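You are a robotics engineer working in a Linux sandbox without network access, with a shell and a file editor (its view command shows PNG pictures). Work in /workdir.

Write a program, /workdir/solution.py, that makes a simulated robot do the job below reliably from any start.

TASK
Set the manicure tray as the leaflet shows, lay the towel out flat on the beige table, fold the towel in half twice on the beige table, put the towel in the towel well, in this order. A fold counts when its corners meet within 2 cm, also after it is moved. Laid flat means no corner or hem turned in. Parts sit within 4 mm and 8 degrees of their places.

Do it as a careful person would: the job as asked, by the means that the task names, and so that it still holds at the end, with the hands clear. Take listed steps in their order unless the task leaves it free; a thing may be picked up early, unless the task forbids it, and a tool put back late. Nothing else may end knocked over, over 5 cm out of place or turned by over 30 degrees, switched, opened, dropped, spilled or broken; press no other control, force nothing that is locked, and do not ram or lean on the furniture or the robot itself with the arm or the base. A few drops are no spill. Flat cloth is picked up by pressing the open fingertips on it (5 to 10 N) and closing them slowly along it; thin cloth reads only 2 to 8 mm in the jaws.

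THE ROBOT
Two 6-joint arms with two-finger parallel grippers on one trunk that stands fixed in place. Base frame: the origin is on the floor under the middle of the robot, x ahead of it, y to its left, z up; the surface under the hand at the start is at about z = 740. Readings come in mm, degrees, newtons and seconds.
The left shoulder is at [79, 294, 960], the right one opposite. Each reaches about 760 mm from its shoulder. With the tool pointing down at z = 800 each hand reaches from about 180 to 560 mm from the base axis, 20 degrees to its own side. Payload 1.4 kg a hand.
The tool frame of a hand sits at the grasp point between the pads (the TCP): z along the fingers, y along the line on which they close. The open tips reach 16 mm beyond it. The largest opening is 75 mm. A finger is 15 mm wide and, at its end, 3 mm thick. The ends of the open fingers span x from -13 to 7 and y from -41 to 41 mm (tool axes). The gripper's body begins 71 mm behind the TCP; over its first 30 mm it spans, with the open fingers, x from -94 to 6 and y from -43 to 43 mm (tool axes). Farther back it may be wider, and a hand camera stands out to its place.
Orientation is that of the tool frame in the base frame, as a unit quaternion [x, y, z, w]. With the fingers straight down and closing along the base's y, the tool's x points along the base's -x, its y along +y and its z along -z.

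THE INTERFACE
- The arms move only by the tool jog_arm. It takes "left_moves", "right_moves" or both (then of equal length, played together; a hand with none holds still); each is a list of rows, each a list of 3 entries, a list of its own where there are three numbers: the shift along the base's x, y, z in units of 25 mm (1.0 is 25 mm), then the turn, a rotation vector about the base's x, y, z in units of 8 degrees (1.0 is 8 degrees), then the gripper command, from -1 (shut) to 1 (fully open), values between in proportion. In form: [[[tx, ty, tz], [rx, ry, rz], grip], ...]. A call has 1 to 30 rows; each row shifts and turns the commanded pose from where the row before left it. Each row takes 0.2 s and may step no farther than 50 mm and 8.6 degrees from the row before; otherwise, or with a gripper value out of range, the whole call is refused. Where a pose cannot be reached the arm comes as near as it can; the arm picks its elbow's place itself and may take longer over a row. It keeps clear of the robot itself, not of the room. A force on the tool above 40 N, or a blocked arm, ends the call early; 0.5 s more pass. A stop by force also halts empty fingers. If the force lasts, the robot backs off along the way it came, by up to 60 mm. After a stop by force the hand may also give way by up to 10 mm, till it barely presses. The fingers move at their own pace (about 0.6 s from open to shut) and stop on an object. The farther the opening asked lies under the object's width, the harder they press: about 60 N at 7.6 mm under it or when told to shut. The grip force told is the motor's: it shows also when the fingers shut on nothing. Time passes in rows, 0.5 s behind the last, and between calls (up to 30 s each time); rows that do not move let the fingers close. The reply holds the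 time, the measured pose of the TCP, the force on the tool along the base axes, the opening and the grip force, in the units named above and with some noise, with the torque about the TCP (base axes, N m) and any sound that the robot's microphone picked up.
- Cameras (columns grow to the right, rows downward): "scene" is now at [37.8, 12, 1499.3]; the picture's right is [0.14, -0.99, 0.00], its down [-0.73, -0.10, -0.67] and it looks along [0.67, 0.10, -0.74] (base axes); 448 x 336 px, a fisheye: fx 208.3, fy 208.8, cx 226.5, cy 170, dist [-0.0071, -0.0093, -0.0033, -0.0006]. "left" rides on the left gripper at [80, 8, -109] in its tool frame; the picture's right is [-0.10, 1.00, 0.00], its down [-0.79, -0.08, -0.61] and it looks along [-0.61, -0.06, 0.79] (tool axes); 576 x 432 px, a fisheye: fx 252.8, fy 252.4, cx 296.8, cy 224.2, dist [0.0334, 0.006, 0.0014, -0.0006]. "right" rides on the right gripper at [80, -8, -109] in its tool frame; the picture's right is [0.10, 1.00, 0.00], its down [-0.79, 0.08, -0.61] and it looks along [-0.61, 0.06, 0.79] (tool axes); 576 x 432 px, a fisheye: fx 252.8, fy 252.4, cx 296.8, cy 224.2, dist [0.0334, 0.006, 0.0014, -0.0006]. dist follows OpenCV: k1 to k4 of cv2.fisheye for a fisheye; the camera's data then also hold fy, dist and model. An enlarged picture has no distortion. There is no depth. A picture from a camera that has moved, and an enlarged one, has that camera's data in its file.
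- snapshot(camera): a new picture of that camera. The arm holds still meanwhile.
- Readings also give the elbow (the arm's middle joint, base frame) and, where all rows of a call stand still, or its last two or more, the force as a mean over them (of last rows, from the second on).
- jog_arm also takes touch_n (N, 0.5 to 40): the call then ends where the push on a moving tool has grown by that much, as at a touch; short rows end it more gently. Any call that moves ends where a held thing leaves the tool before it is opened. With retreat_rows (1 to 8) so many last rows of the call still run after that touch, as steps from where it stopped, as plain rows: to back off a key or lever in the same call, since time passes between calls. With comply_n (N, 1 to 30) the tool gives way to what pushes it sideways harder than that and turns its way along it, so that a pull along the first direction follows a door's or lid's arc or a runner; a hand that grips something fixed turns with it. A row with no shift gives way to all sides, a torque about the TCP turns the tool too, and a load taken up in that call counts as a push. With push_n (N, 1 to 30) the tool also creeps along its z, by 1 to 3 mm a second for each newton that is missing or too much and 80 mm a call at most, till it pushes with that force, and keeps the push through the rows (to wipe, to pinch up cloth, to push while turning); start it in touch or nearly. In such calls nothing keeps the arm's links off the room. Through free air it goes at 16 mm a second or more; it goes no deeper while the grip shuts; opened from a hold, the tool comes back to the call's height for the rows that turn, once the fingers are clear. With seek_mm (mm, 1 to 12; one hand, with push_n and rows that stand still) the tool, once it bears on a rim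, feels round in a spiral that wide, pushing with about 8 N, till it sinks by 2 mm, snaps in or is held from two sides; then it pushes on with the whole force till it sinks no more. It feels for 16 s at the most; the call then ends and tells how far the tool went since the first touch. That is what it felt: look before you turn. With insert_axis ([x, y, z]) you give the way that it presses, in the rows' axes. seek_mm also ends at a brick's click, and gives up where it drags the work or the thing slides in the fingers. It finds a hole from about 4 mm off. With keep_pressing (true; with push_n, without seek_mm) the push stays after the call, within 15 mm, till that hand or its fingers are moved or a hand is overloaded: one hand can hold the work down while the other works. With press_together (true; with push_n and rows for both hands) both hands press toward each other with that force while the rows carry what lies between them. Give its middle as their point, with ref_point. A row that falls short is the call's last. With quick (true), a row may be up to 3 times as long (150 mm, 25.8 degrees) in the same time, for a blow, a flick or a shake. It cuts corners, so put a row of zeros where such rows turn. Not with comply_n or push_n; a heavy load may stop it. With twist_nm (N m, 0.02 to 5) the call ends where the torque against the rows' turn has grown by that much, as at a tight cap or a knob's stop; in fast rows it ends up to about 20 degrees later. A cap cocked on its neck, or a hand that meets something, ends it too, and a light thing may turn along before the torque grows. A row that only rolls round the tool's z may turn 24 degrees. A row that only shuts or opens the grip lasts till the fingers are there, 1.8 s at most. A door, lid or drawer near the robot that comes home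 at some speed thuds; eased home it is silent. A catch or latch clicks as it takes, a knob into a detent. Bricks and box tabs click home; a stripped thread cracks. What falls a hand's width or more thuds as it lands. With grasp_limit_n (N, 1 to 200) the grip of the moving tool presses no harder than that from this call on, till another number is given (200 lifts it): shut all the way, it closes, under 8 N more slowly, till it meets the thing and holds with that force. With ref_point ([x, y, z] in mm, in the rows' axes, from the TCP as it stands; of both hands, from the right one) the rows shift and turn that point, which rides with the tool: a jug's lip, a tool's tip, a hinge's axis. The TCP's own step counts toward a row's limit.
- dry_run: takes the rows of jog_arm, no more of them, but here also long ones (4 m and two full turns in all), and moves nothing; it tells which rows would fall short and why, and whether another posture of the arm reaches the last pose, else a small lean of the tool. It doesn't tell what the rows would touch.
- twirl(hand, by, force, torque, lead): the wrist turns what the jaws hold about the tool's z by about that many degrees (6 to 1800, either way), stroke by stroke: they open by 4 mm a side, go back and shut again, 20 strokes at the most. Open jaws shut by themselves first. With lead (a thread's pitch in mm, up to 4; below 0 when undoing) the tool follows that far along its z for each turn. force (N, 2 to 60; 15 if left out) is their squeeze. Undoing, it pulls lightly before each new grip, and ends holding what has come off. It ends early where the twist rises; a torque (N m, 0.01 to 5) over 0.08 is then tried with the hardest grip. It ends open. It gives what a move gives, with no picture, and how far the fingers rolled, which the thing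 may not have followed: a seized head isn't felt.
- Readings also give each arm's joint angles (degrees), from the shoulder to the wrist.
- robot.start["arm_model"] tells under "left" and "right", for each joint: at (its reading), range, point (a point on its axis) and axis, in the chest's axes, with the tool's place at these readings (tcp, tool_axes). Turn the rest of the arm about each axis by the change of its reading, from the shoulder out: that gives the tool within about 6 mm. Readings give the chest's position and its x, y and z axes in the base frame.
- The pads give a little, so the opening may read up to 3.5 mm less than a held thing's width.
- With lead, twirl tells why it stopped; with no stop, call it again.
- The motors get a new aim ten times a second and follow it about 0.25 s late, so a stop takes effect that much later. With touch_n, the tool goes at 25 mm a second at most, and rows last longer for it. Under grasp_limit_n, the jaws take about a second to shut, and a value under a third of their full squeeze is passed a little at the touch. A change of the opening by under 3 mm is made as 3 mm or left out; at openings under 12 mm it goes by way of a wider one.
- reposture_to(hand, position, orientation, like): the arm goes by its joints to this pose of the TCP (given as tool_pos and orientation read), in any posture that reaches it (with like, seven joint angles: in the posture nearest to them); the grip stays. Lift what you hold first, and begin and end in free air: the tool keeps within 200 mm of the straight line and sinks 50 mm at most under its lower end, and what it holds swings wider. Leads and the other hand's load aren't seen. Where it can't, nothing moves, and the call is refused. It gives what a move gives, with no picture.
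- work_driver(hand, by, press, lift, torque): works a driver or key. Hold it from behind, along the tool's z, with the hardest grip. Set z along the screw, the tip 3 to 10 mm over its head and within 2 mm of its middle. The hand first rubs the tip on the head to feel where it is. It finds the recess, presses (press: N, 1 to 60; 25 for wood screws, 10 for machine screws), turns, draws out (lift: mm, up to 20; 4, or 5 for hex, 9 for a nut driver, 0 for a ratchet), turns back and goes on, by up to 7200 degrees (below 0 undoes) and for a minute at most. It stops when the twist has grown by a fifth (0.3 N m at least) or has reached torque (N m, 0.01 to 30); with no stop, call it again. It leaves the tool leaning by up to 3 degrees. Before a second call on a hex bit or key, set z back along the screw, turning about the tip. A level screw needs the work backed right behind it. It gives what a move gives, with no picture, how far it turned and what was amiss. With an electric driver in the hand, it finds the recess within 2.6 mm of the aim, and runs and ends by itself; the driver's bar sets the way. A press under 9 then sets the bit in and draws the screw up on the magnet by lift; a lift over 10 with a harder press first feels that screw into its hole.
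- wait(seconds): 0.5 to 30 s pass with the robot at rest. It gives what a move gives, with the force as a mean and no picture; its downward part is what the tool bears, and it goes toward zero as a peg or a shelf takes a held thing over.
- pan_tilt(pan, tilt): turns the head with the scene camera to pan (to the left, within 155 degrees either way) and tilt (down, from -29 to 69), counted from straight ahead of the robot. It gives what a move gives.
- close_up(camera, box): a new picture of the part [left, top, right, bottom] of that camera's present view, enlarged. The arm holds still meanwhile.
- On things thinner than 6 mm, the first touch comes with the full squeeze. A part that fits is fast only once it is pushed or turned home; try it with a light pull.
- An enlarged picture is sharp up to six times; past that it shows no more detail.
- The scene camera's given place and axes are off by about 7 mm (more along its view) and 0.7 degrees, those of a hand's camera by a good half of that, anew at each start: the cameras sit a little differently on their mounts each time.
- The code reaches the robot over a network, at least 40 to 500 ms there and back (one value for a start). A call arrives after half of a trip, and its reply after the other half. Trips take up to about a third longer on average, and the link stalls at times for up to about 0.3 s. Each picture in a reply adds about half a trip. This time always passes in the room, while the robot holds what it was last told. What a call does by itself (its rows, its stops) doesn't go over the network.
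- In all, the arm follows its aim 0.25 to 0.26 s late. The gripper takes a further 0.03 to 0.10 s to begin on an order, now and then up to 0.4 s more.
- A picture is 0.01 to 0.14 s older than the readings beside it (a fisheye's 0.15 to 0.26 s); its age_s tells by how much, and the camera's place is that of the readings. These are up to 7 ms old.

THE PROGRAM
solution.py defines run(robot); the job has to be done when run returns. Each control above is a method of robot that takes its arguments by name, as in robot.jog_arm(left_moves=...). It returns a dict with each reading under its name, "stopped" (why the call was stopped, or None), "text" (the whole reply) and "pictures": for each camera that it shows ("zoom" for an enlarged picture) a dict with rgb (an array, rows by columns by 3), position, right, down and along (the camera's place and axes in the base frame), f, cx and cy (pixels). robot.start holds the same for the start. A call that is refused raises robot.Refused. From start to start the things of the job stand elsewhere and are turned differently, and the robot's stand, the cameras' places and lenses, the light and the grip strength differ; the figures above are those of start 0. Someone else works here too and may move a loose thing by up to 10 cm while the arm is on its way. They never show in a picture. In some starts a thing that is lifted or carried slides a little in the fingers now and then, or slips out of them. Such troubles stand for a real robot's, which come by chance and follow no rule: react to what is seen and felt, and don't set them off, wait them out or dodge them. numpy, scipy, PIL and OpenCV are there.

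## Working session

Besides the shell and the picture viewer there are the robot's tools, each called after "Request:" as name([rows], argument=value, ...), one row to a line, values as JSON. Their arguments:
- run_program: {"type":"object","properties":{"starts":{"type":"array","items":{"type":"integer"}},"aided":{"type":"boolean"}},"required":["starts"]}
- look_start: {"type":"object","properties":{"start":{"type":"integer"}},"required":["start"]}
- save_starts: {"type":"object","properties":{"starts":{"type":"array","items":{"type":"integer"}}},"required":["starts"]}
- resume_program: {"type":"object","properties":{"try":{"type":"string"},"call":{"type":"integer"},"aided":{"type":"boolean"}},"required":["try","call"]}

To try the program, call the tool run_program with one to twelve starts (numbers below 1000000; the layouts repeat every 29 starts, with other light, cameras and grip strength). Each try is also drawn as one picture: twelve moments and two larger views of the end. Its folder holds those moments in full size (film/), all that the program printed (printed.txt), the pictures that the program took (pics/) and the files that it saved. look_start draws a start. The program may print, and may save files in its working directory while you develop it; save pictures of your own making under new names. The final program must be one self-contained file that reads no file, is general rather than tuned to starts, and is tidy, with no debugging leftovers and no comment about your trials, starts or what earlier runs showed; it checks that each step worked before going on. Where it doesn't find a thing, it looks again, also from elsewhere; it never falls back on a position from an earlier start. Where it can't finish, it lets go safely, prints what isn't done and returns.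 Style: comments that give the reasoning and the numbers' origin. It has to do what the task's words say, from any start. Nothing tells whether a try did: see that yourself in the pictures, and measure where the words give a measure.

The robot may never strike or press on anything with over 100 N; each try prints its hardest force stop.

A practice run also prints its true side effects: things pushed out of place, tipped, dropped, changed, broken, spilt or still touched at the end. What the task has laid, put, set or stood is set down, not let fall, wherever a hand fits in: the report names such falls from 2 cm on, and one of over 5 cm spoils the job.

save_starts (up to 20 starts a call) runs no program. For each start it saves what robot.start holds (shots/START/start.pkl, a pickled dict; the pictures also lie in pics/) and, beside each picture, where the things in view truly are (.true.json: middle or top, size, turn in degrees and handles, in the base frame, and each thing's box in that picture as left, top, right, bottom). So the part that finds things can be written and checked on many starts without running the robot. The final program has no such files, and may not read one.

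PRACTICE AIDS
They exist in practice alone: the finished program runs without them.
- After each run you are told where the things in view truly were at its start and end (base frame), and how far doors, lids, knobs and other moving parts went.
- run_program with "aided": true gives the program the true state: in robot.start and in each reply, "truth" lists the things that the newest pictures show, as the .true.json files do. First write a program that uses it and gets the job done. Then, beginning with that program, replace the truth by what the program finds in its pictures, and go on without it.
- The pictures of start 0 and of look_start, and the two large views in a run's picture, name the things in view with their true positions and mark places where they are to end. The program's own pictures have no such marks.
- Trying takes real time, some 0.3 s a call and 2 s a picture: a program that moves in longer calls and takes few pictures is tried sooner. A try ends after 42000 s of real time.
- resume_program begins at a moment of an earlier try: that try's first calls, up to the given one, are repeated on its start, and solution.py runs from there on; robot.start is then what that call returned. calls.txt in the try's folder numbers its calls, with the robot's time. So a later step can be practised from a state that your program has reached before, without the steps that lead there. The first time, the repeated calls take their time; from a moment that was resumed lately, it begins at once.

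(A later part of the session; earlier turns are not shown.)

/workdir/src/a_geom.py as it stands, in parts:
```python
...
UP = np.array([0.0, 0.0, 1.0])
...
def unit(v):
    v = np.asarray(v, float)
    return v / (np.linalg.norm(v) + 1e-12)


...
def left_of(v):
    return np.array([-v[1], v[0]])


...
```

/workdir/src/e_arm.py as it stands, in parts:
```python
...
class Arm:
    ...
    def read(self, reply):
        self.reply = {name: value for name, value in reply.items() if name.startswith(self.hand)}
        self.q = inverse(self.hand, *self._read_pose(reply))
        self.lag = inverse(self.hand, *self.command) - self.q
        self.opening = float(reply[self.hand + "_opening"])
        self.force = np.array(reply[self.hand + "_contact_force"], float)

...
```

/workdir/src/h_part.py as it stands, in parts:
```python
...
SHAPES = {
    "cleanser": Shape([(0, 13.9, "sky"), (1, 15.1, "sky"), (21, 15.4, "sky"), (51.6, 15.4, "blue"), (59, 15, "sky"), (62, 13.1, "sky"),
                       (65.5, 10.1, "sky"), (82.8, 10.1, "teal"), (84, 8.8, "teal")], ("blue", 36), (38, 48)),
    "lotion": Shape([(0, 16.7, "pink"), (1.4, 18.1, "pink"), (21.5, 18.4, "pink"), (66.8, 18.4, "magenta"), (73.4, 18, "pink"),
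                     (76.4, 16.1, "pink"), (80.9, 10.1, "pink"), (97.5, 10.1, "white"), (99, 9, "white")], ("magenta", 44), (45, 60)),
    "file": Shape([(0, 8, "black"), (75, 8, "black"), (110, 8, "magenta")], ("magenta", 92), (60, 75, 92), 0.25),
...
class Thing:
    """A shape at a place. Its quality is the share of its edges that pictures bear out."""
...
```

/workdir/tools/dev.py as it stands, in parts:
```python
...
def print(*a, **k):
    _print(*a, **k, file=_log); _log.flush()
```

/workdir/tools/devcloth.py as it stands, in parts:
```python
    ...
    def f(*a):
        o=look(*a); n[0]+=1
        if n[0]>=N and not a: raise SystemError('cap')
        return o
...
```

Request:
run_program(starts=[0,1,3,7,10,13,16,19,20,23,25,27], aided=true)

```text
start 0: the program ran to its end; ended at 958 s after 969 calls; force stops 0; side effects: set shine is still touched; picture: runs/047_start0/film.png
truly, at the start (base frame, mm): manicure tray middle [425.0, 16.0, 752.0], turned -89.0 degrees; hand lotion bottle middle [605.0, -326.0, 768.0], turned -117.0 degrees; cleanser bottle middle [430.0, -504.0, 782.0], turned 74.0 degrees; shine block middle [542.0, -382.0, 782.0], turned 152.0 degrees; salon file middle [522.0, -215.0, 805.0], turned -90.0 degrees; soaking cup middle [308.0, -430.0, 761.0], turned -95.0 degrees; cuticle cream jar middle [244.0, -225.0, 766.0], turned -176.0 degrees; dappen pot middle [470.0, -406.0, 758.0], turned 161.0 degrees; cuticle pusher middle [375.0, -295.0, 806.0], turned -90.0 degrees; towel middle [410.0, 228.0, 764.0], its own corners [[500.0, 294.0, 744.0], [417.0, 238.0, 743.0], [254.0, 177.0, 750.0], [454.0, 303.0, 762.0]], 28% lying open; beige table top [627.0, -390.0, 740.0], turned -90.0 degrees; towel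 well top [363.0, 15.0, 746.0], turned -89.0 degrees; manicure board middle [410.0, -255.0, 754.0], turned -90.0 degrees
truly, at the end (base frame, mm): manicure tray middle [425.0, 16.0, 752.0], turned -89.0 degrees; hand lotion bottle middle [605.0, -322.0, 767.0], turned -106.0 degrees; cleanser bottle middle [547.0, 35.0, 788.0], turned 149.0 degrees; shine block middle [271.0, -298.0, 1247.0], turned 1.0 degrees; salon file middle [521.0, -216.0, 805.0], turned -90.0 degrees; soaking cup middle [308.0, -430.0, 761.0], turned -95.0 degrees; cuticle cream jar middle [242.0, -224.0, 766.0], turned -176.0 degrees; dappen pot middle [470.0, -406.0, 758.0], turned 161.0 degrees; cuticle pusher middle [373.0, -295.0, 806.0], turned -90.0 degrees; towel middle [410.0, 228.0, 764.0], its own corners [[500.0, 294.0, 744.0], [417.0, 238.0, 743.0], [254.0, 177.0, 750.0], [454.0, 303.0, 762.0]], 28% lying open; beige table top [627.0, -390.0, 740.0], turned -90.0 degrees; towel well top [363.0, 15.0, 746.0], turned -89.0 degrees

start 1: the program ran to its end; ended at 1060 s after 895 calls; force stops 0; side effects: none; picture: runs/047_start1/film.png
truly, at the start (base frame, mm): manicure tray middle [385.0, -49.0, 752.0], turned -91.0 degrees; hand lotion bottle middle [468.0, -427.0, 758.0], turned 4.0 degrees; cleanser bottle middle [348.0, -471.0, 782.0], turned -127.0 degrees; shine block middle [304.0, -408.0, 782.0], turned -79.0 degrees; salon file middle [524.0, -246.0, 805.0], turned -88.0 degrees; soaking cup middle [529.0, -316.0, 769.0], turned 127.0 degrees; cuticle cream jar middle [515.0, -491.0, 762.0], turned 22.0 degrees; dappen pot middle [458.0, -296.0, 766.0], turned -3.0 degrees; cuticle pusher middle [379.0, -332.0, 806.0], turned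 -88.0 degrees; towel middle [475.0, 195.0, 764.0], its own corners [[572.0, 256.0, 744.0], [485.0, 208.0, 743.0], [319.0, 156.0, 749.0], [517.0, 267.0, 763.0]], 25% lying open; beige table top [627.0, -440.0, 740.0], turned -90.0 degrees; towel well top [324.0, -47.0, 746.0], turned -91.0 degrees; manicure board middle [413.0, -290.0, 754.0], turned -88.0 degrees
truly, at the end (base frame, mm): manicure tray middle [386.0, -49.0, 752.0], turned -91.0 degrees; hand lotion bottle middle [509.0, 30.0, 795.0], turned 55.0 degrees; cleanser bottle middle [508.0, -35.0, 788.0], turned -10.0 degrees; shine block middle [507.0, -90.0, 788.0], turned 87.0 degrees; salon file middle [505.0, -142.0, 801.0], turned -92.0 degrees; soaking cup middle [448.0, 26.0, 767.0], turned -113.0 degrees; cuticle cream jar middle [503.0, -481.0, 762.0], turned 22.0 degrees; dappen pot middle [458.0, -296.0, 766.0], turned -3.0 degrees; cuticle pusher middle [379.0, -332.0, 806.0], turned -88.0 degrees; towel middle [475.0, 195.0, 764.0], its own corners [[572.0, 256.0, 744.0], [485.0, 208.0, 743.0], [319.0, 156.0, 749.0], [517.0, 267.0, 763.0]], 25% lying open; beige table top [627.0, -440.0, 740.0], turned -90.0 degrees; towel well top [324.0, -47.0, 746.0], turned -91.0 degrees

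start 3: the program ran to its end; ended at 1041 s after 1046 calls; force stops 0; side effects: set file is still touched; picture: runs/047_start3/film.png
truly, at the start (base frame, mm): manicure tray middle [488.0, -43.0, 752.0], turned -84.0 degrees; hand lotion bottle middle [423.0, -278.0, 797.0], turned 151.0 degrees; cleanser bottle middle [356.0, -348.0, 790.0], turned -85.0 degrees; shine block middle [517.0, -322.0, 790.0], turned -95.0 degrees; salon file middle [573.0, -265.0, 805.0], turned -90.0 degrees; soaking cup middle [524.0, -560.0, 761.0], turned -2.0 degrees; cuticle cream jar middle [588.0, -424.0, 762.0], turned 129.0 degrees; dappen pot middle [270.0, -370.0, 754.0], turned 82.0 degrees; cuticle pusher middle [425.0, -345.0, 806.0], turned -90.0 degrees; towel middle [472.0, 150.0, 766.0], its own corners [[540.0, 233.0, 743.0], [466.0, 158.0, 743.0], [331.0, 70.0, 764.0], [493.0, 233.0, 763.0]], 26% lying open; beige table top [677.0, -440.0, 740.0], turned -90.0 degrees; towel well top [427.0, -49.0, 746.0], turned -84.0 degrees; manicure board middle [460.0, -305.0, 754.0], turned -90.0 degrees
truly, at the end (base frame, mm): manicure tray middle [488.0, -43.0, 752.0], turned -84.0 degrees; hand lotion bottle middle [601.0, 50.0, 795.0], turned -115.0 degrees; cleanser bottle middle [607.0, -14.0, 788.0], turned -104.0 degrees; shine block middle [657.0, -70.0, 773.0], turned -87.0 degrees; salon file middle [270.0, -291.0, 1246.0], turned -81.0 degrees; soaking cup middle [524.0, -560.0, 761.0], turned -2.0 degrees; cuticle cream jar middle [588.0, -424.0, 762.0], turned 129.0 degrees; dappen pot middle [270.0, -370.0, 754.0], turned 82.0 degrees; cuticle pusher middle [424.0, -345.0, 806.0], turned -90.0 degrees; towel middle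 [472.0, 150.0, 766.0], its own corners [[540.0, 233.0, 743.0], [466.0, 158.0, 743.0], [331.0, 70.0, 764.0], [493.0, 233.0, 763.0]], 26% lying open; beige table top [677.0, -440.0, 740.0], turned -90.0 degrees; towel well top [427.0, -50.0, 746.0], turned -84.0 degrees

start 7: the program ran to its end; ended at 935 s after 686 calls; force stops 0; side effects: none; picture: runs/047_start7/film.png
truly, at the start (base frame, mm): manicure tray middle [424.0, 35.0, 752.0], turned -157.0 degrees; hand lotion bottle middle [531.0, -418.0, 789.0], turned 126.0 degrees; cleanser bottle middle [388.0, -378.0, 755.0], turned 1.0 degrees; shine block middle [341.0, -256.0, 790.0], turned 56.0 degrees; salon file middle [523.0, -215.0, 805.0], turned -90.0 degrees; soaking cup middle [272.0, -341.0, 766.0], turned -170.0 degrees; cuticle cream jar middle [461.0, -367.0, 762.0], turned -144.0 degrees; dappen pot middle [293.0, -261.0, 766.0], turned -168.0 degrees; cuticle pusher middle [375.0, -295.0, 806.0], turned -90.0 degrees; towel middle [515.0, 238.0, 768.0], its own corners [[599.0, 310.0, 744.0], [519.0, 248.0, 743.0], [372.0, 165.0, 763.0], [547.0, 315.0, 751.0]], 23% lying open; beige table top [627.0, -390.0, 740.0], turned -90.0 degrees; towel well top [400.0, 92.0, 746.0], turned -157.0 degrees; manicure board middle [410.0, -255.0, 754.0], turned -90.0 degrees
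truly, at the end (base frame, mm): manicure tray middle [423.0, 35.0, 752.0], turned -157.0 degrees; hand lotion bottle middle [546.0, -46.0, 795.0], turned 135.0 degrees; cleanser bottle middle [487.0, -70.0, 788.0], turned 39.0 degrees; shine block middle [436.0, -92.0, 788.0], turned 112.0 degrees; salon file middle [525.0, -215.0, 805.0], turned -97.0 degrees; soaking cup middle [271.0, -338.0, 765.0], turned -166.0 degrees; cuticle cream jar middle [461.0, -367.0, 762.0], turned -144.0 degrees; dappen pot middle [291.0, -254.0, 766.0], turned -170.0 degrees; cuticle pusher middle [371.0, -288.0, 806.0], turned -93.0 degrees; towel middle [515.0, 238.0, 768.0], its own corners [[599.0, 310.0, 744.0], [519.0, 248.0, 743.0], [372.0, 165.0, 763.0], [547.0, 314.0, 751.0]], 23% lying open; beige table top [627.0, -390.0, 740.0], turned -90.0 degrees; towel well top [399.0, 92.0, 746.0], turned -157.0 degrees

start 10: the program ran to its end; ended at 1046 s after 1046 calls; force stops 0; side effects: none; picture: runs/047_start10/film.png
truly, at the start (base frame, mm): manicure tray middle [421.0, -88.0, 752.0], turned -79.0 degrees; hand lotion bottle middle [588.0, -526.0, 789.0], turned -62.0 degrees; cleanser bottle middle [578.0, -263.0, 755.0], turned -74.0 degrees; shine block middle [342.0, -317.0, 790.0], turned -7.0 degrees; salon file middle [496.0, -290.0, 805.0], turned -83.0 degrees; soaking cup middle [285.0, -442.0, 766.0], turned 34.0 degrees; cuticle cream jar middle [556.0, -364.0, 767.0], turned -107.0 degrees; dappen pot middle [487.0, -487.0, 758.0], turned 48.0 degrees; cuticle pusher middle [358.0, -386.0, 806.0], turned -83.0 degrees; towel middle [487.0, 195.0, 761.0], its own corners [[583.0, 252.0, 746.0], [495.0, 203.0, 742.0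], [325.0, 166.0, 751.0], [539.0, 282.0, 748.0]], 32% lying open; beige table top [627.0, -490.0, 740.0], turned -90.0 degrees; towel well top [360.0, -100.0, 746.0], turned -79.0 degrees; manicure board middle [388.0, -342.0, 754.0], turned -83.0 degrees
truly, at the end (base frame, mm): manicure tray middle [421.0, -88.0, 752.0], turned -79.0 degrees; hand lotion bottle middle [525.0, 15.0, 795.0], turned 25.0 degrees; cleanser bottle middle [573.0, -262.0, 755.0], turned -76.0 degrees; shine block middle [591.0, -95.0, 772.0], turned -169.0 degrees; salon file middle [493.0, -288.0, 805.0], turned -83.0 degrees; soaking cup middle [285.0, -442.0, 765.0], turned 34.0 degrees; cuticle cream jar middle [556.0, -363.0, 766.0], turned -109.0 degrees; dappen pot middle [487.0, -487.0, 758.0], turned 48.0 degrees; cuticle pusher middle [358.0, -385.0, 806.0], turned -83.0 degrees; towel middle [487.0, 195.0, 761.0], its own corners [[583.0, 252.0, 746.0], [495.0, 203.0, 742.0], [325.0, 166.0, 751.0], [539.0, 282.0, 748.0]], 32% lying open; beige table top [627.0, -490.0, 740.0], turned -90.0 degrees; towel well top [360.0, -100.0, 746.0], turned -79.0 degrees

start 13: the program ran to its end; ended at 1089 s after 902 calls; force stops 0; side effects: none; picture: runs/047_start13/film.png
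truly, at the start (base frame, mm): manicure tray middle [429.0, -88.0, 752.0], turned 179.0 degrees; hand lotion bottle middle [619.0, -229.0, 789.0], turned 171.0 degrees; cleanser bottle middle [653.0, -424.0, 782.0], turned 52.0 degrees; shine block middle [709.0, -484.0, 782.0], turned 43.0 degrees; salon file middle [573.0, -315.0, 805.0], turned -90.0 degrees; soaking cup middle [492.0, -391.0, 769.0], turned -89.0 degrees; cuticle cream jar middle [293.0, -311.0, 766.0], turned -96.0 degrees; dappen pot middle [472.0, -488.0, 758.0], turned -34.0 degrees; cuticle pusher middle [425.0, -395.0, 806.0], turned -90.0 degrees; towel middle [480.0, 211.0, 762.0], its own corners [[578.0, 265.0, 745.0], [489.0, 219.0, 743.0], [322.0, 187.0, 769.0], [538.0, 294.0, 750.0]], 31% lying open; beige table top [677.0, -490.0, 740.0], turned -90.0 degrees; towel well top [430.0, -26.0, 746.0], turned 179.0 degrees; manicure board middle [460.0, -355.0, 754.0], turned -90.0 degrees
truly, at the end (base frame, mm): manicure tray middle [429.0, -88.0, 752.0], turned 179.0 degrees; hand lotion bottle middle [590.0, -237.0, 789.0], turned 171.0 degrees; cleanser bottle middle [634.0, -415.0, 782.0], turned 51.0 degrees; shine block middle [709.0, -484.0, 782.0], turned 43.0 degrees; salon file middle [571.0, -315.0, 805.0], turned -90.0 degrees; soaking cup middle [492.0, -391.0, 769.0], turned -89.0 degrees; cuticle cream jar middle [293.0, -311.0, 766.0], turned -96.0 degrees; dappen pot middle [472.0, -488.0, 758.0], turned -34.0 degrees; cuticle pusher middle [425.0, -395.0, 806.0], turned -90.0 degrees; towel middle [480.0, 211.0, 762.0], its own corners [[578.0, 265.0, 745.0], [489.0, 219.0, 743.0], [322.0, 187.0, 769.0], [538.0, 294.0, 750.0]], 31% lying open; beige table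 top [677.0, -490.0, 740.0], turned -90.0 degrees; towel well top [430.0, -26.0, 746.0], turned 179.0 degrees

start 16: the program ran to its end; ended at 916 s after 782 calls; force stops 0; side effects: none; picture: runs/047_start16/film.png
truly, at the start (base frame, mm): manicure tray middle [414.0, -6.0, 752.0], turned -79.0 degrees; hand lotion bottle middle [270.0, -291.0, 797.0], turned 104.0 degrees; cleanser bottle middle [592.0, -247.0, 755.0], turned -90.0 degrees; shine block middle [439.0, -470.0, 782.0], turned 2.0 degrees; salon file middle [512.0, -210.0, 805.0], turned -90.0 degrees; soaking cup middle [504.0, -409.0, 761.0], turned 66.0 degrees; cuticle cream jar middle [289.0, -209.0, 770.0], turned -90.0 degrees; dappen pot middle [585.0, -328.0, 758.0], turned -136.0 degrees; cuticle pusher middle [365.0, -291.0, 806.0], turned -90.0 degrees; towel middle [384.0, 307.0, 763.0], its own corners [[495.0, 340.0, 745.0], [401.0, 313.0, 743.0], [221.0, 313.0, 751.0], [448.0, 366.0, 752.0]], 28% lying open; beige table top [627.0, -390.0, 740.0], turned -90.0 degrees; towel well top [353.0, -18.0, 746.0], turned -79.0 degrees; manicure board middle [400.0, -251.0, 754.0], turned -90.0 degrees
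truly, at the end (base frame, mm): manicure tray middle [413.0, -6.0, 752.0], turned -79.0 degrees; hand lotion bottle middle [516.0, 98.0, 795.0], turned 86.0 degrees; cleanser bottle middle [591.0, -252.0, 755.0], turned -89.0 degrees; shine block middle [537.0, -29.0, 776.0], turned -163.0 degrees; salon file middle [518.0, -210.0, 805.0], turned -90.0 degrees; soaking cup middle [504.0, -409.0, 761.0], turned 66.0 degrees; cuticle cream jar middle [289.0, -209.0, 770.0], turned -90.0 degrees; dappen pot middle [585.0, -328.0, 758.0], turned -136.0 degrees; cuticle pusher middle [364.0, -291.0, 806.0], turned -90.0 degrees; towel middle [384.0, 307.0, 763.0], its own corners [[495.0, 340.0, 745.0], [401.0, 313.0, 743.0], [221.0, 313.0, 751.0], [448.0, 366.0, 752.0]], 28% lying open; beige table top [627.0, -390.0, 740.0], turned -90.0 degrees; towel well top [352.0, -18.0, 746.0], turned -79.0 degrees

start 19: the program ran to its end; ended at 937 s after 617 calls; force stops 0; side effects: none; picture: runs/047_start19/film.png
truly, at the start (base frame, mm): manicure tray middle [430.0, -27.0, 752.0], turned -97.0 degrees; hand lotion bottle middle [353.0, -473.0, 789.0], turned -71.0 degrees; cleanser bottle middle [503.0, -442.0, 782.0], turned 173.0 degrees; shine block middle [339.0, -259.0, 790.0], turned 156.0 degrees; salon file middle [523.0, -215.0, 805.0], turned -90.0 degrees; soaking cup middle [265.0, -266.0, 769.0], turned -77.0 degrees; cuticle cream jar middle [468.0, -218.0, 770.0], turned -88.0 degrees; dappen pot middle [557.0, -302.0, 766.0], turned -144.0 degrees; cuticle pusher middle [375.0, -295.0, 806.0], turned -90.0 degrees; towel middle [460.0, 303.0, 762.0], its own corners [[560.0, 357.0, 744.0], [469.0, 311.0, 743.0],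 [300.0, 265.0, 758.0], [513.0, 375.0, 754.0]], 29% lying open; beige table top [627.0, -390.0, 740.0], turned -90.0 degrees; towel well top [368.0, -19.0, 746.0], turned -97.0 degrees; manicure board middle [410.0, -255.0, 754.0], turned -90.0 degrees
truly, at the end (base frame, mm): manicure tray middle [430.0, -27.0, 752.0], turned -97.0 degrees; hand lotion bottle middle [561.0, 38.0, 795.0], turned -67.0 degrees; cleanser bottle middle [552.0, -25.0, 788.0], turned -106.0 degrees; shine block middle [545.0, -80.0, 788.0], turned 173.0 degrees; salon file middle [529.0, -219.0, 805.0], turned -106.0 degrees; soaking cup middle [499.0, 40.0, 767.0], turned 172.0 degrees; cuticle cream jar middle [470.0, -212.0, 770.0], turned -95.0 degrees; dappen pot middle [543.0, -309.0, 766.0], turned -159.0 degrees; cuticle pusher middle [367.0, -270.0, 806.0], turned -99.0 degrees; towel middle [460.0, 303.0, 762.0], its own corners [[560.0, 357.0, 744.0], [469.0, 311.0, 743.0], [300.0, 265.0, 758.0], [513.0, 375.0, 754.0]], 29% lying open; beige table top [627.0, -390.0, 740.0], turned -90.0 degrees; towel well top [368.0, -19.0, 746.0], turned -97.0 degrees

start 20: the program ran to its end; ended at 1043 s after 1056 calls; force stops 0; side effects: none; picture: runs/047_start20/film.png
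truly, at the start (base frame, mm): manicure tray middle [403.0, -81.0, 752.0], turned -90.0 degrees; hand lotion bottle middle [260.0, -513.0, 789.0], turned -160.0 degrees; cleanser bottle middle [472.0, -444.0, 782.0], turned 25.0 degrees; shine block middle [578.0, -254.0, 752.0], turned -91.0 degrees; salon file middle [480.0, -262.0, 805.0], turned -93.0 degrees; soaking cup middle [233.0, -302.0, 769.0], turned 103.0 degrees; cuticle cream jar middle [334.0, -239.0, 770.0], turned 161.0 degrees; dappen pot middle [407.0, -491.0, 758.0], turned 145.0 degrees; cuticle pusher middle [328.0, -334.0, 806.0], turned -93.0 degrees; towel middle [388.0, 264.0, 763.0], its own corners [[501.0, 276.0, 743.0], [397.0, 267.0, 742.0], [236.0, 285.0, 750.0], [458.0, 327.0, 747.0]], 31% lying open; beige table top [577.0, -440.0, 740.0], turned -90.0 degrees; towel well top [341.0, -80.0, 746.0], turned -90.0 degrees; manicure board middle [365.0, -296.0, 754.0], turned -93.0 degrees
truly, at the end (base frame, mm): manicure tray middle [403.0, -81.0, 752.0], turned -90.0 degrees; hand lotion bottle middle [529.0, -9.0, 780.0], turned -175.0 degrees; cleanser bottle middle [525.0, -64.0, 788.0], turned 98.0 degrees; shine block middle [525.0, -119.0, 788.0], turned -91.0 degrees; salon file middle [525.0, -171.0, 801.0], turned -90.0 degrees; soaking cup middle [463.0, -6.0, 767.0], turned -150.0 degrees; cuticle cream jar middle [464.0, -71.0, 768.0], turned -74.0 degrees; dappen pot middle [407.0, -491.0, 758.0], turned 145.0 degrees; cuticle pusher middle [327.0, -334.0, 806.0], turned -93.0 degrees; towel middle [388.0, 264.0, 763.0], its own corners [[501.0, 276.0, 743.0], [397.0, 267.0, 742.0], [236.0, 285.0, 750.0], [458.0, 327.0, 747.0]], 31% lying open; beige table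 top [577.0, -440.0, 740.0], turned -90.0 degrees; towel well top [341.0, -81.0, 746.0], turned -90.0 degrees

start 23: the program ran to its end; ended at 1128 s after 934 calls; force stops 0; side effects: none; picture: runs/047_start23/film.png
truly, at the start (base frame, mm): manicure tray middle [447.0, -110.0, 752.0], turned 94.0 degrees; hand lotion bottle middle [472.0, -544.0, 789.0], turned 45.0 degrees; cleanser bottle middle [474.0, -248.0, 767.0], turned 3.0 degrees; shine block middle [595.0, -433.0, 782.0], turned 70.0 degrees; salon file middle [523.0, -316.0, 805.0], turned -90.0 degrees; soaking cup middle [398.0, -305.0, 769.0], turned -140.0 degrees; cuticle cream jar middle [321.0, -356.0, 770.0], turned -57.0 degrees; dappen pot middle [405.0, -472.0, 758.0], turned -9.0 degrees; cuticle pusher middle [375.0, -395.0, 806.0], turned -90.0 degrees; towel middle [467.0, 146.0, 762.0], its own corners [[543.0, 227.0, 744.0], [473.0, 155.0, 743.0], [320.0, 69.0, 748.0], [493.0, 229.0, 750.0]], 30% lying open; beige table top [627.0, -490.0, 740.0], turned -90.0 degrees; towel well top [509.0, -106.0, 746.0], turned 94.0 degrees; manicure board middle [410.0, -355.0, 754.0], turned -90.0 degrees
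truly, at the end (base frame, mm): manicure tray middle [447.0, -110.0, 752.0], turned 94.0 degrees; hand lotion bottle middle [331.0, -201.0, 795.0], turned 82.0 degrees; cleanser bottle middle [326.0, -138.0, 788.0], turned -18.0 degrees; shine block middle [504.0, -60.0, 788.0], turned 45.0 degrees; salon file middle [522.0, -316.0, 805.0], turned -90.0 degrees; soaking cup middle [398.0, -306.0, 769.0], turned -140.0 degrees; cuticle cream jar middle [321.0, -356.0, 770.0], turned -57.0 degrees; dappen pot middle [405.0, -472.0, 758.0], turned -9.0 degrees; cuticle pusher middle [375.0, -396.0, 806.0], turned -90.0 degrees; towel middle [467.0, 146.0, 762.0], its own corners [[543.0, 227.0, 744.0], [473.0, 155.0, 743.0], [320.0, 69.0, 748.0], [493.0, 229.0, 750.0]], 30% lying open; beige table top [627.0, -490.0, 740.0], turned -90.0 degrees; towel well top [509.0, -106.0, 746.0], turned 94.0 degrees

start 25: the program ran to its end; ended at 943 s after 740 calls; force stops 0; side effects: none; picture: runs/047_start25/film.png
truly, at the start (base frame, mm): manicure tray middle [508.0, -10.0, 752.0], turned -1.0 degrees; hand lotion bottle middle [351.0, -535.0, 789.0], turned 96.0 degrees; cleanser bottle middle [530.0, -276.0, 790.0], turned 29.0 degrees; shine block middle [528.0, -445.0, 752.0], turned 0.0 degrees; salon file middle [573.0, -265.0, 805.0], turned -90.0 degrees; soaking cup middle [312.0, -436.0, 761.0], turned -35.0 degrees; cuticle cream jar middle [379.0, -240.0, 770.0], turned 88.0 degrees; dappen pot middle [612.0, -430.0, 758.0], turned -22.0 degrees; cuticle pusher middle [425.0, -345.0, 806.0], turned -90.0 degrees; towel middle [517.0, 248.0, 763.0], its own corners [[613.0, 309.0, 744.0], [527.0, 258.0, 743.0], [357.0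, 207.0, 747.0], [568.0, 321.0, 763.0]], 29% lying open; beige table top [678.0, -440.0, 740.0], turned -90.0 degrees; towel well top [507.0, -72.0, 746.0], turned -1.0 degrees; manicure board middle [460.0, -305.0, 754.0], turned -90.0 degrees
truly, at the end (base frame, mm): manicure tray middle [508.0, -10.0, 752.0], turned -1.0 degrees; hand lotion bottle middle [430.0, 113.0, 795.0], turned -131.0 degrees; cleanser bottle middle [492.0, 112.0, 788.0], turned 115.0 degrees; shine block middle [549.0, 111.0, 788.0], turned 89.0 degrees; salon file middle [502.0, -73.0, 748.0], turned -177.0 degrees; soaking cup middle [312.0, -436.0, 761.0], turned -35.0 degrees; cuticle cream jar middle [379.0, -240.0, 770.0], turned 88.0 degrees; dappen pot middle [612.0, -430.0, 758.0], turned -22.0 degrees; cuticle pusher middle [425.0, -345.0, 806.0], turned -90.0 degrees; towel middle [517.0, 248.0, 763.0], its own corners [[613.0, 309.0, 744.0], [527.0, 258.0, 743.0], [357.0, 207.0, 747.0], [568.0, 321.0, 763.0]], 29% lying open; beige table top [678.0, -440.0, 740.0], turned -90.0 degrees; towel well top [506.0, -72.0, 746.0], turned -1.0 degrees

start 27: the program ran to its end; ended at 936 s after 962 calls; force stops 0; side effects: none; picture: runs/047_start27/film.png
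truly, at the start (base frame, mm): manicure tray middle [474.0, 87.0, 752.0], turned 167.0 degrees; hand lotion bottle middle [510.0, -317.0, 789.0], turned -122.0 degrees; cleanser bottle middle [662.0, -239.0, 773.0], turned 134.0 degrees; shine block middle [542.0, -227.0, 790.0], turned -79.0 degrees; salon file middle [573.0, -165.0, 805.0], turned -90.0 degrees; soaking cup middle [495.0, -163.0, 769.0], turned 79.0 degrees; cuticle cream jar middle [469.0, -470.0, 762.0], turned -138.0 degrees; dappen pot middle [322.0, -364.0, 758.0], turned -81.0 degrees; cuticle pusher middle [425.0, -245.0, 806.0], turned -90.0 degrees; towel middle [535.0, 285.0, 766.0], its own corners [[618.0, 357.0, 744.0], [541.0, 293.0, 743.0], [395.0, 209.0, 754.0], [563.0, 351.0, 743.0]], 26% lying open; beige table top [677.0, -340.0, 740.0], turned -90.0 degrees; towel well top [488.0, 148.0, 746.0], turned 167.0 degrees; manicure board middle [460.0, -205.0, 754.0], turned -90.0 degrees
truly, at the end (base frame, mm): manicure tray middle [474.0, 87.0, 752.0], turned 167.0 degrees; hand lotion bottle middle [495.0, -314.0, 789.0], turned -122.0 degrees; cleanser bottle middle [650.0, -240.0, 765.0], turned 175.0 degrees; shine block middle [410.0, -23.0, 788.0], turned -11.0 degrees; salon file middle [578.0, -165.0, 805.0], turned -90.0 degrees; soaking cup middle [494.0, -163.0, 769.0], turned 79.0 degrees; cuticle cream jar middle [469.0, -470.0, 762.0], turned -138.0 degrees; dappen pot middle [322.0, -364.0, 758.0], turned -81.0 degrees; cuticle pusher middle [424.0, -245.0, 806.0], turned -90.0 degrees; towel middle [535.0, 285.0, 766.0], its own corners [[618.0, 357.0, 744.0], [541.0, 293.0, 743.0], [395.0, 209.0, 754.0], [563.0, 351.0, 743.0]], 26% lying open; beige table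 top [677.0, -340.0, 740.0], turned -90.0 degrees; towel well top [488.0, 148.0, 746.0], turned 167.0 degrees
```

```bash
cd /workdir; for s in 13 27; do echo == $s; grep -v '^DBG' runs/047_start$s/log.txt | cut -c1-150 | head -24; done; echo; cat runs/047_start*/log.txt | grep '^Tray' | cut -c1-90 | sort | uniq -c | sort -rn
```

```text
== 13
lotion t 167 call 133 right cost 5 lean 30 width 37/55 
  look [-0.7  0.5 -0.6] tilt 0 q 0.59
  grip 34.2
Tray: the lotion is stuck
 found lotion [0, 0, 1] tilt 0/0 q 0.47
lotion t 228 call 180 right cost 11 lean 30 width 37/55 
  look [-0.1  1.5 -0.5] tilt 0 q 0.58
  grip 34.2
Tray: the lotion is stuck
 found lotion [1, 0, 0] tilt 0/0 q 0.48
lotion t 286 call 229 right cost 18 lean 42 width 37/55 
  look [-0.6  0.9  0.1] tilt 0 q 0.47
  grip 34.2
Tray: the lotion is stuck
 found lotion [1, 0, 1] tilt 0/0 q 0.47
lotion t 341 call 275 right cost 16 lean 30 width 37/55 
  look [-0.4  1.4 -0.4] tilt 0 q 0.54
  grip 34.2
Tray: the lotion is stuck
 found lotion [1, 1, 0] tilt 0/0 q 0.47
lotion t 399 call 324 right cost 12 lean 30 width 37/55 
  look [-0.7  0.9 -0.2] tilt 0 q 0.58
  grip 34.2
Tray: the lotion is stuck
== 27
lotion t 24 call 30 right cost 6 lean 30 width 37/55 
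  look [-1.8  1.   0.4] tilt 0 q 0.51
  look [-0.1  0.1  0.2] tilt 0 q 0.50
  grip 34.2
Tray: the lotion is stuck
 found lotion [-1, -1, 0] tilt 0/0 q 0.52
lotion t 76 call 80 right cost 12 lean 30 width 37/55 
  look [-2.   0.8  0.5] tilt 0 q 0.51
  grip 34.2
Tray: the lotion is stuck
 found lotion [-1, -1, 0] tilt 0/0 q 0.52
lotion t 121 call 127 right cost 19 lean 42 width 37/55 
  look [-2.8  0.5  0.5] tilt 0 q 0.48
  grip 34.2
Tray: the lotion is stuck
 found lotion [0, -2, 0] tilt 0/0 q 0.52
lotion t 163 call 171 right cost 17 lean 30 width 37/55 
  look [-2.   1.5  0.7] tilt 0 q 0.51
  look [ 0.1 -0.1 -0.1] tilt 0 q 0.47
  grip 34.2
Tray: the lotion is stuck
 found lotion [0, -2, 0] tilt 0/0 q 0.52
lotion t 210 call 222 right cost 13 lean 30 width 37/55 
  look [-2.2  1.2  0.3] tilt 0 q 0.49

     37 Tray: the lotion is stuck
     36 Tray: the cleanser is stuck
     30 Tray: the file is stuck
      7 Tray: the lotion is no longer there
      7 Tray: the block is stuck
      7 Tray: the block is no longer there
      5 Tray: the jar is stuck
      3 Tray: the block cannot be set down as it is held
      2 Tray: the lotion looks different from each side
      2 Tray: the file looks different from each side
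      1 Tray: the jaws did not close on the file
      1 Tray: the hand cannot get at the lotion
      1 Tray: the file is no longer there
      1 Tray: the file does not go down into its place
      1 Tray: the cup is stuck
      1 Tray: the cleanser cannot be set down as it is held
      1 Tray: a pose on the way is out of reach
```

```bash
cd /workdir; cat > /tmp/li.py <<'E'
exec(open('/workdir/tools/dumps.py').read())
np.set_printoptions(precision=0,suppress=True)
out={}
for r in sorted(glob.glob('runs/%s_start*'%sys.argv[1])):
    fs=sorted(glob.glob(r+'/r*.pkl'))
    for a,b in zip(fs,fs[1:]):
        if '_pick_' in a and '_held_' in b:
            A,B=(pickle.load(open(f,'rb')) for f in (a,b)); n=b.split('_')[-1][:-4]; part=Thing(SHAPES[n],*A['found']); h=Thing(SHAPES[n],*B['guess']); P,T=B['tool']
            d=P+T@h.middle-part.middle-45*UP; u=unit((P-[60,-300,0])[:2]); out.setdefault(n,[]).append('%s:r%.0f(%.0f,%.0f,%.0f)'%(r.split('start')[1],np.linalg.norm((P-[60,-300,0])[:2]),d[:2]@u,d[:2]@left_of(u),d[2]))
for n,v in out.items(): print(n,*v)
E
python /tmp/li.py 046; python /tmp/li.py 047; for s in 1 20; do echo == $s; grep -v '^DBG' runs/047_start$s/log.txt | grep -v '^  look\|^ found' | cut -c1-120 | awk '/stuck/{n++; next} {print}' | head -60; done
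```

```text
cleanser 0:r406(-6,-0,-8) 14:r242(-4,3,-3) 14:r557(-6,0,-17) 19:r461(-6,2,-11) 2:r390(-5,2,-8) 21:r375(-4,1,-7) 25:r452(-4,-1,-9) 26:r184(-4,1,-1) 26:r583(-6,-1,-22) 5:r282(-1,-0,-3)
file 0:r457(-4,-2,-18) 14:r419(-4,0,-7) 14:r485(-6,3,-12) 16:r465(-3,-1,-8) 19:r468(-4,1,-12) 2:r405(-2,1,-7) 2:r358(-2,-2,-6) 21:r462(-3,0,-10) 25:r500(-3,-2,-8) 26:r464(-4,-1,-10) 27:r534(-3,-3,-12) 5:r433(-4,-0,-8) 7:r454(-2,-0,-9)
cup 0:r271(-3,-1,-2) 0:r250(-6,-1,-3) 14:r289(-2,-0,-1) 16:r455(-6,1,-12) 19:r207(-2,3,1) 2:r257(-2,-0,-4) 25:r276(-3,0,-2) 27:r456(-2,7,-20) 5:r414(-7,0,-9) 7:r199(-2,-2,-2)
lotion 14:r426(-7,-2,-11) 16:r215(-0,-0,-1) 19:r340(-3,2,-6) 2:r429(-4,-0,-13) 21:r525(-9,2,-19) 25:r361(-4,2,-9) 26:r511(-10,2,-18) 27:r447(-6,0,-12) 5:r520(-7,-1,-17) 7:r465(-5,0,-16)
pot 16:r521(-6,1,-17) 25:r556(-5,-0,-14) 27:r274(-2,0,-3) 5:r530(-6,-0,-16)
jar 21:r472(-7,-1,-13) 25:r313(-2,4,-3) 27:r442(-5,2,-10) 27:r441(-5,0,-10) 5:r383(7,5,-10) 7:r382(-5,-2,-7)
cleanser 0:r414(-4,0,-9) 1:r324(-3,1,-4) 19:r459(-5,4,-12) 20:r423(-3,0,-12) 20:r363(-4,0,-8) 23:r402(-2,-0,-10) 23:r459(-2,-1,-12) 25:r455(-6,1,-9) 3:r292(0,0,-4) 7:r325(-0,1,-7)
block 0:r479(-3,-1,-12) 0:r528(-2,-0,-5) 0:r495(-6,-2,-13) 1:r256(-3,-0,-3) 10:r280(-0,-1,-3) 10:r373(-4,0,-8) 16:r420(-5,1,-8) 19:r282(-1,-1,-3) 20:r492(-0,-1,-8) 20:r319(-5,-4,-6) 23:r537(0,2,-1) 23:r346(-2,-1,-7) 25:r476(-1,-0,-8) 25:r442(-3,-2,-7) 25:r453(-3,0,-8) 27:r496(1,-0,-5) 3:r449(-4,0,-9) 3:r559(-3,-1,-9) 7:r267(-3,-1,-2)
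lotion 1:r415(-8,-2,-9) 1:r355(-3,0,-7) 1:r323(-6,1,-5) 10:r568(-8,2,-22) 16:r216(-0,-2,-2) 19:r342(-3,1,-6) 20:r284(-2,-0,-5) 23:r438(-4,0,-13) 25:r360(-5,0,-8) 3:r351(-4,-1,-7) 7:r449(-6,-0,-16)
file 1:r461(2,-0,-6) 20:r408(-0,-4,-10) 25:r502(-1,-0,-7) 3:r498(-4,-1,-10)
cup 1:r450(-4,-0,-12) 19:r214(1,0,-2) 20:r165(3,-2,-3)
jar 20:r259(-11,-2,-3)
== 1
lotion t 160 call 134 right cost 52 lean 105 width 37/55 STOP90
  grip 34.3
lotion t 225 call 183 right cost 53 lean 120 width 37/55 STOP90
  grip 34.3
lotion t 285 call 231 right cost 58 lean -90 width 37/55 STOP90
  grip 34.5
  held op 34.1 foot [3.3 0.4 4.1] turn [-0.   1.9 -0.3] 
  lower True [-2.  -0.9  1.8] [-1.  0.  2.]
  lower True [-2.6 -2.1  2.5] [-2. -0.  4.]
lotion t 349 call 282 right cost 31 lean 62 width 37/55 
Tray: the hand cannot get at the lotion
lotion t 369 call 305 right cost 66 lean -45 width 37/55 STOP0
  grip 34.1
  lower True [-1.7 -0.4 -0.2] [ 0. -0.  1.]
  lower True [-1.   1.3  0.8] [-2. -4.  2.]
lotion t 437 call 356 right cost 19 lean 30 width 37/55 
  grip 34.3
  lower True [-0.8  1.  -0.5] [-1. -1.  2.]
  lower True [-1.2  1.5  2.6] [-0. -0.  7.]
cleanser t 500 call 411 right cost 8 lean 30 width 31/49 
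  grip 28.8
  lower True [-0.9  1.1 -0.9] [-1.  1.  1.]
  lower True [-1.   1.6  1.6] [-2. -1.  5.]
block t 562 call 462 right cost 8 lean 15 width 25/43 
  grip 20.9
  lower True [-0.6  5.6  1.7] [-0.  0.  6.]
  lower False [-0.4 10.3  8.4] [-2.  1.  8.]
  held op 20.9 foot [ 13.2   0.6 -10.3] turn [-0.8 12.6 -0.1] 
  lower True [-1.4 -0.9 -1.2] [-1. -1.  2.]
  lower True [-1.6 -1.   2. ] [-2.  1.  5.]
file t 645 call 532 right cost 11 lean 15 width 4/34 
  grip 3.1
  lower True [-0.9  0.8 -0.5] [-0.  2.  2.]
  lower True [-0.9  1.  -0.2] [-5. -2.  2.]
cup t 704 call 586 right cost 12 lean 30 width 49/67 
  grip 46.2
cup t 760 call 632 right cost 7 lean -0 width 49/67 
  grip 47.1
  lower True [-0.9  0.1  1.9] [-1. -1.  2.]
  lower True [-0.1  0.4  2.9] [-0.  0.  2.]
jar t 819 call 685 right cost 18 lean 42 width 42/60 
  grip 40.7
jar t 874 call 729 right cost 18 lean 42 width 42/60 
  grip 40.3
jar t 925 call 777 right cost 19 lean 30 width 42/60 
  grip 40.3
jar t 976 call 825 right cost 30 lean 42 width 42/60 
  grip 40.3
jar t 1026 call 872 right cost 35 lean 42 width 42/60 
  grip 40.3
CAP
PARTS t 1059 [('jar', [51.0, -442.0, -6.0], 0), ('pot', [10.0, -200.0, 2.0], 0), ('pusher', [-68.0, -187.0, 4.0], 0)]
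== 20
lotion t 131 call 132 right cost 10 lean 30 width 37/55 
  grip 34.2
  held op 33.8 foot [0. 0. 0.] turn [-0. -0. -0.] SAME
  held op 33.8 foot [0. 0. 0.] turn [-0. -0. -0.] SAME
  lower True [-11.4  -4.2 -20.7] [-3. -1.  3.]
  lower True [-3.3 -0.1 -2.5] [ 0.  1. -2.]
  head {'lot': 0.09}
lotion t 245 call 244 left cost 58 lean 52 width 37/55 
  grip 34.4
lotion t 326 call 328 left cost 76 lean -45 width 37/55 
Tray: the lotion is no longer there
lotion t 346 call 354 left cost 82 lean -45 width 37/55 
Tray: the lotion is no longer there
lotion t 364 call 378 left cost 88 lean -45 width 37/55 
Tray: the lotion is no longer there
lotion t 381 call 402 left cost 93 lean -45 width 37/55 
Tray: the lotion is no longer there
lotion t 398 call 426 left cost 98 lean -45 width 37/55 
Tray: the lotion is no longer there
lotion t 415 call 450 left cost 73 lean -45 width 37/55 
Tray: the lotion is no longer there
lotion t 431 call 474 left cost 93 lean -45 width 37/55 
Tray: the lotion is no longer there
cleanser t 449 call 497 right cost 35 lean 14 width 31/49 
  grip 29.0
cleanser t 498 call 544 right cost 33 lean 15 width 31/49 
  grip 29.0
cleanser t 539 call 587 right cost 42 lean 15 width 31/49 
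  grip 29.0
Tray: the cleanser cannot be set down as it is held
  lower True [-1.7 -3.  -1.1] [-0. -0.  2.]
  lower True [-1.4 -2.8  0.9] [-1. -1.  5.]
cleanser t 600 call 647 right cost 48 lean 30 width 31/49 
  grip 29.2
  lower True [ 0.1  0.6 -1.6] [2. 0. 1.]
  lower True [0.4 0.1 1.1] [3. 0. 6.]
file t 657 call 701 right cost 9 lean 15 width 4/34 
  grip 3.1
  lower False [-5.3 -4.6  5.2] [-3.  1.  8.]
  lower True [ -1.3  -3.1 -10.3] [7. 1. 4.]
  lower True [-1.6 -3.2  1.1] [3. 1. 3.]
block t 719 call 764 right cost 44 lean -45 width 25/43 STOP0
  grip 19.7
  held op 19.7 foot [16.   0.4 28.4] turn [ 1.  22.3  0.2] 
  lower True [ 0.6 -2.4  0.3] [-0.  2.  3.]
  lower True [ 1.2 -2.2  2.4] [-2. -2.  1.]
block t 794 call 831 right cost 40 lean 62 width 25/43 
  grip 20.2
  held op 20.2 foot [-4.1 -1.8  0.5] turn [-0.1 -0.8 -0.4] 
  held op 20.2 foot [-1.8 -0.2  3.3] turn [ 0.3 -2.1 -0.3] 
  lower False [ 4.9 -3.5  5.1] [-2.  0. 10.]
  lower False [ 5.1 -1.6  4.6] [-0.  2.  8.]
  lower False [ 4.8 -1.6  5. ] [1. 1. 9.]
  lower False [4.8 2.8 5.7] [-4. -2.  8.]
  lower False [5.4 0.1 5.6] [-2. -2.  7.]
  lower False [ 4.2 -0.4  5.1] [-3. -2.  9.]
  lower True [ 2.8 -2.   2.7] [-3. -1.  3.]
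  lower True [ 3.6 -1.2  1.3] [-1. -0.  4.]
cup t 926 call 958 right cost 16 lean -15 width 49/67 
  grip 47.9
```

```bash
cd /workdir; ls runs/047_start20/r0[01]* | head -12; SZ=300 python tools/dumps.py 5 runs/047_start20/r00[2-4]_*.pkl $(ls runs/047_start20/r*held_block.pkl | head -4) $(ls runs/047_start0/r*_block.pkl | head -8); for s in 0 3 10 16; do echo == $s; grep -v '^DBG' runs/047_start$s/log.txt | grep -A22 -m1 '^block' | grep -v '^  look' | cut -c1-110; done; sed -n 1,40p tools/dev.py
```

```text
runs/047_start20/r001_survey.pkl
runs/047_start20/r002_pick_lotion.pkl
runs/047_start20/r003_pick_lotion.pkl
runs/047_start20/r004_pick_lotion.pkl
runs/047_start20/r005_held_lotion.pkl
runs/047_start20/r006_held_lotion.pkl
runs/047_start20/r007_survey.pkl
runs/047_start20/r008_survey.pkl
runs/047_start20/r009_pick_lotion.pkl
runs/047_start20/r010_survey.pkl
runs/047_start20/r011_survey.pkl
runs/047_start20/r012_pick_lotion.pkl
== 0
block t 475 call 452 right cost 15 lean 30 width 25/43 
  grip 21.0
  lower True [ 4.7 -0.9  2.6] [3. 3. 8.]
  lower False [ 9.4  0.1 10.9] [ 0. -1.  8.]
  held op 21.0 foot [ 8.6  1.7 17.1] turn [0.7 5.2 0.2] 
  held op 21.0 foot [-2.1  0.2 -1.9] turn [0.  0.9 0. ] 
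  lower True [-3.9 -2.1 -5.5] [-0. -0.  3.]
  lower True [-2.8 -1.6  0.2] [-1. -1.  4.]
 found block [214, -147, -54] tilt 81/0 q 0.14
 found block [2, 2, 0] tilt 1/0 q 0.58
  head {'cle': 0.23, 'blo': 0.04}
block t 591 call 573 right cost 11 lean 30 width 25/43 
  grip 20.8
  lower False [0.3 1.2 4.5] [ 2. -0.  8.]
  lower True [ 0.6 -0.   3.6] [-2. -3.  7.]
  lower False [ 7.1  1.1 11.4] [ 0. -1.  9.]
  held op 20.8 foot [-10.5   2.9   7. ] turn [ 0.4 -7.4  0.9] 
  lower True [ 0.7 -0.6  2. ] [3. 1. 5.]
  lower False [9.8 0.3 6.4] [1. 1. 6.]
  held op 20.8 foot [35.3 -0.4  2.7] turn [ 0.1 24.5  0.3] 
== 3
block t 272 call 258 right cost 24 lean 30 width 25/43 
  grip 20.7
Tray: the block cannot be set down as it is held
  lower True [ 5.5 -2.4  2.8] [3. 2. 4.]
  lower False [14.9 -0.7  5.7] [-4. -4.  4.]
  held op 20.7 foot [9.4 4.5 7.7] turn [-1.7  6.9 -0.6] 
  tray n 177 share 0.88 [1.4 3.  0.2]
  lower True [-3.  -1.6 -3.8] [-1.  1.  2.]
  lower True [-2.3 -1.   1. ] [-1.  0.  5.]
 found block None
 found block [3, 2, 0] tilt 1/0 q 0.59
  head {'lot': 0.4, 'cle': 0.23, 'blo': 0.03}
block t 396 call 384 right cost 29 lean 41 width 25/43 
  grip 20.9
Tray: the block is stuck
 found block None
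 found block [2, 2, 0] tilt 1/0 q 0.58
block t 463 call 460 right cost 29 lean 29 width 25/43 
  grip 20.7
== 10
block t 593 call 559 right cost 9 lean 15 width 25/43 
  grip 20.7
Tray: the block cannot be set down as it is held
  lower True [0.2 0.6 1.8] [ 0. -0.  3.]
  lower True [0.5 0.5 1.5] [0. 0. 3.]
block t 658 call 619 right cost 12 lean 15 width 25/43 
  grip 20.4
  lower True [5.9 1.4 1.9] [ 1. -1.  6.]
  lower True [14.9  4.1  3.5] [5. 2. 6.]
 found block [171, -152, 11] tilt 0/120 q 0.10
 found block [19, 2, -16] tilt 114/120 q 0.38
  head {'lot': 0.41, 'blo': 0.03}
block t 751 call 718 right cost 48 lean -30 width 25/43 STOP0
Tray: the block is no longer there
block t 765 call 741 right cost 69 lean -30 width 25/43 STOP0
Tray: the block is no longer there
block t 783 call 764 right cost 59 lean -30 width 25/43 STOP0
Tray: the block is no longer there
== 16
block t 528 call 443 right cost 10 lean 29 width 25/43 
  grip 20.5
  lower True [2.1 0.5 3.8] [-0. -0.  7.]
  lower False [9.9 2.7 9.7] [-2. -2.  7.]
  held op 20.5 foot [ 12.4  -0.1 -16.5] turn [-0.1 17.5 -0.1] 
  held op 20.5 foot [-1.6  0.9 -2. ] turn [-0.3  0.5  0.5] 
  lower False [0.7 2.2 5.1] [1. 1. 8.]
  tray n 183 share 0.92 [-1.8  2.3 -1.1]
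  lower False [1.7 1.4 6.3] [ 0. -0.  7.]
  lower False [3.8 0.8 5.8] [-1. -1.  7.]
  lower False [ 3.5 -2.   4. ] [1. 1. 6.]
  lower False [3.4 0.6 7. ] [2. 0. 7.]
  lower False [1.8 1.5 5.3] [ 1. -1.  7.]
  lower True [1.8 1.3 2.8] [ 1. -0.  6.]
  lower True [ 1.6 -3.9 -3.5] [ 4. -0.  5.]
 found block [215, -97, 7] tilt 0/90 q 0.09
 found block [5, 4, -8] tilt 90/90 q 0.58
  head {'lot': 0.35, 'blo': 0.02}
file t 743 call 627 right cost 30 lean 29 width 16/34 


# ---- development only
import pickle, base64, sys
np.set_printoptions(precision=1, suppress=True, linewidth=170)
class Counted:
    def __init__(s, robot, n=0):
        s._r = robot; s.n = n; s.start = robot.start; s.Refused = robot.Refused; s.truth = {}; s.t=0
        s._note(robot.start)
    def _note(s, r):
        for t in (r.get('truth') or []): s.truth[t['name']] = t
        s.t = r.get('time_s', s.t)
    def __getattr__(s, name):
        if name.startswith('_'): raise AttributeError(name)
        def f(**kw):
            s.n += 1
            r = getattr(s._r, name)(**kw); s._note(r); s.last = r
            return r
        return f
class _P(pickle.Pickler):
    def persistent_id(s, o): return 'robot' if isinstance(o, Counted) else None
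    def reducer_override(s, o):
        if type(o).__module__ not in ('builtins', 'numpy') and not isinstance(o, type) and type(o).__name__ in globals() and hasattr(o, '__dict__'):
            return (str, ('',)) if False else NotImplemented
        return NotImplemented
def flat(o, memo):
    if isinstance(o, Counted): return ('@robot',)
    if id(o) in memo: return ('@ref', id(o))
    if type(o).__name__ in globals() and hasattr(o, '__dict__'):
        memo[id(o)] = o
        return ('@obj', type(o).__name__, id(o), {k: flat(v, memo) for k, v in o.__dict__.items() if not callable(v)})
    if isinstance(o, dict): return ('@dict', [(flat(k, memo), flat(v, memo)) for k, v in o.items()])
    if isinstance(o, list): return [flat(v, memo) for v in o]
    if isinstance(o, tuple): return ('@tup', [flat(v, memo) for v in o])
    return o
def unflat(o, robot, memo):
    if isinstance(o, tuple):
        if o[0] == '@robot': return robot
        if o[0] == '@ref': return memo[o[1]]
        if o[0] == '@dict': return dict([(unflat(k, robot, memo), unflat(v, robot, memo)) for k, v in o[1]])
```

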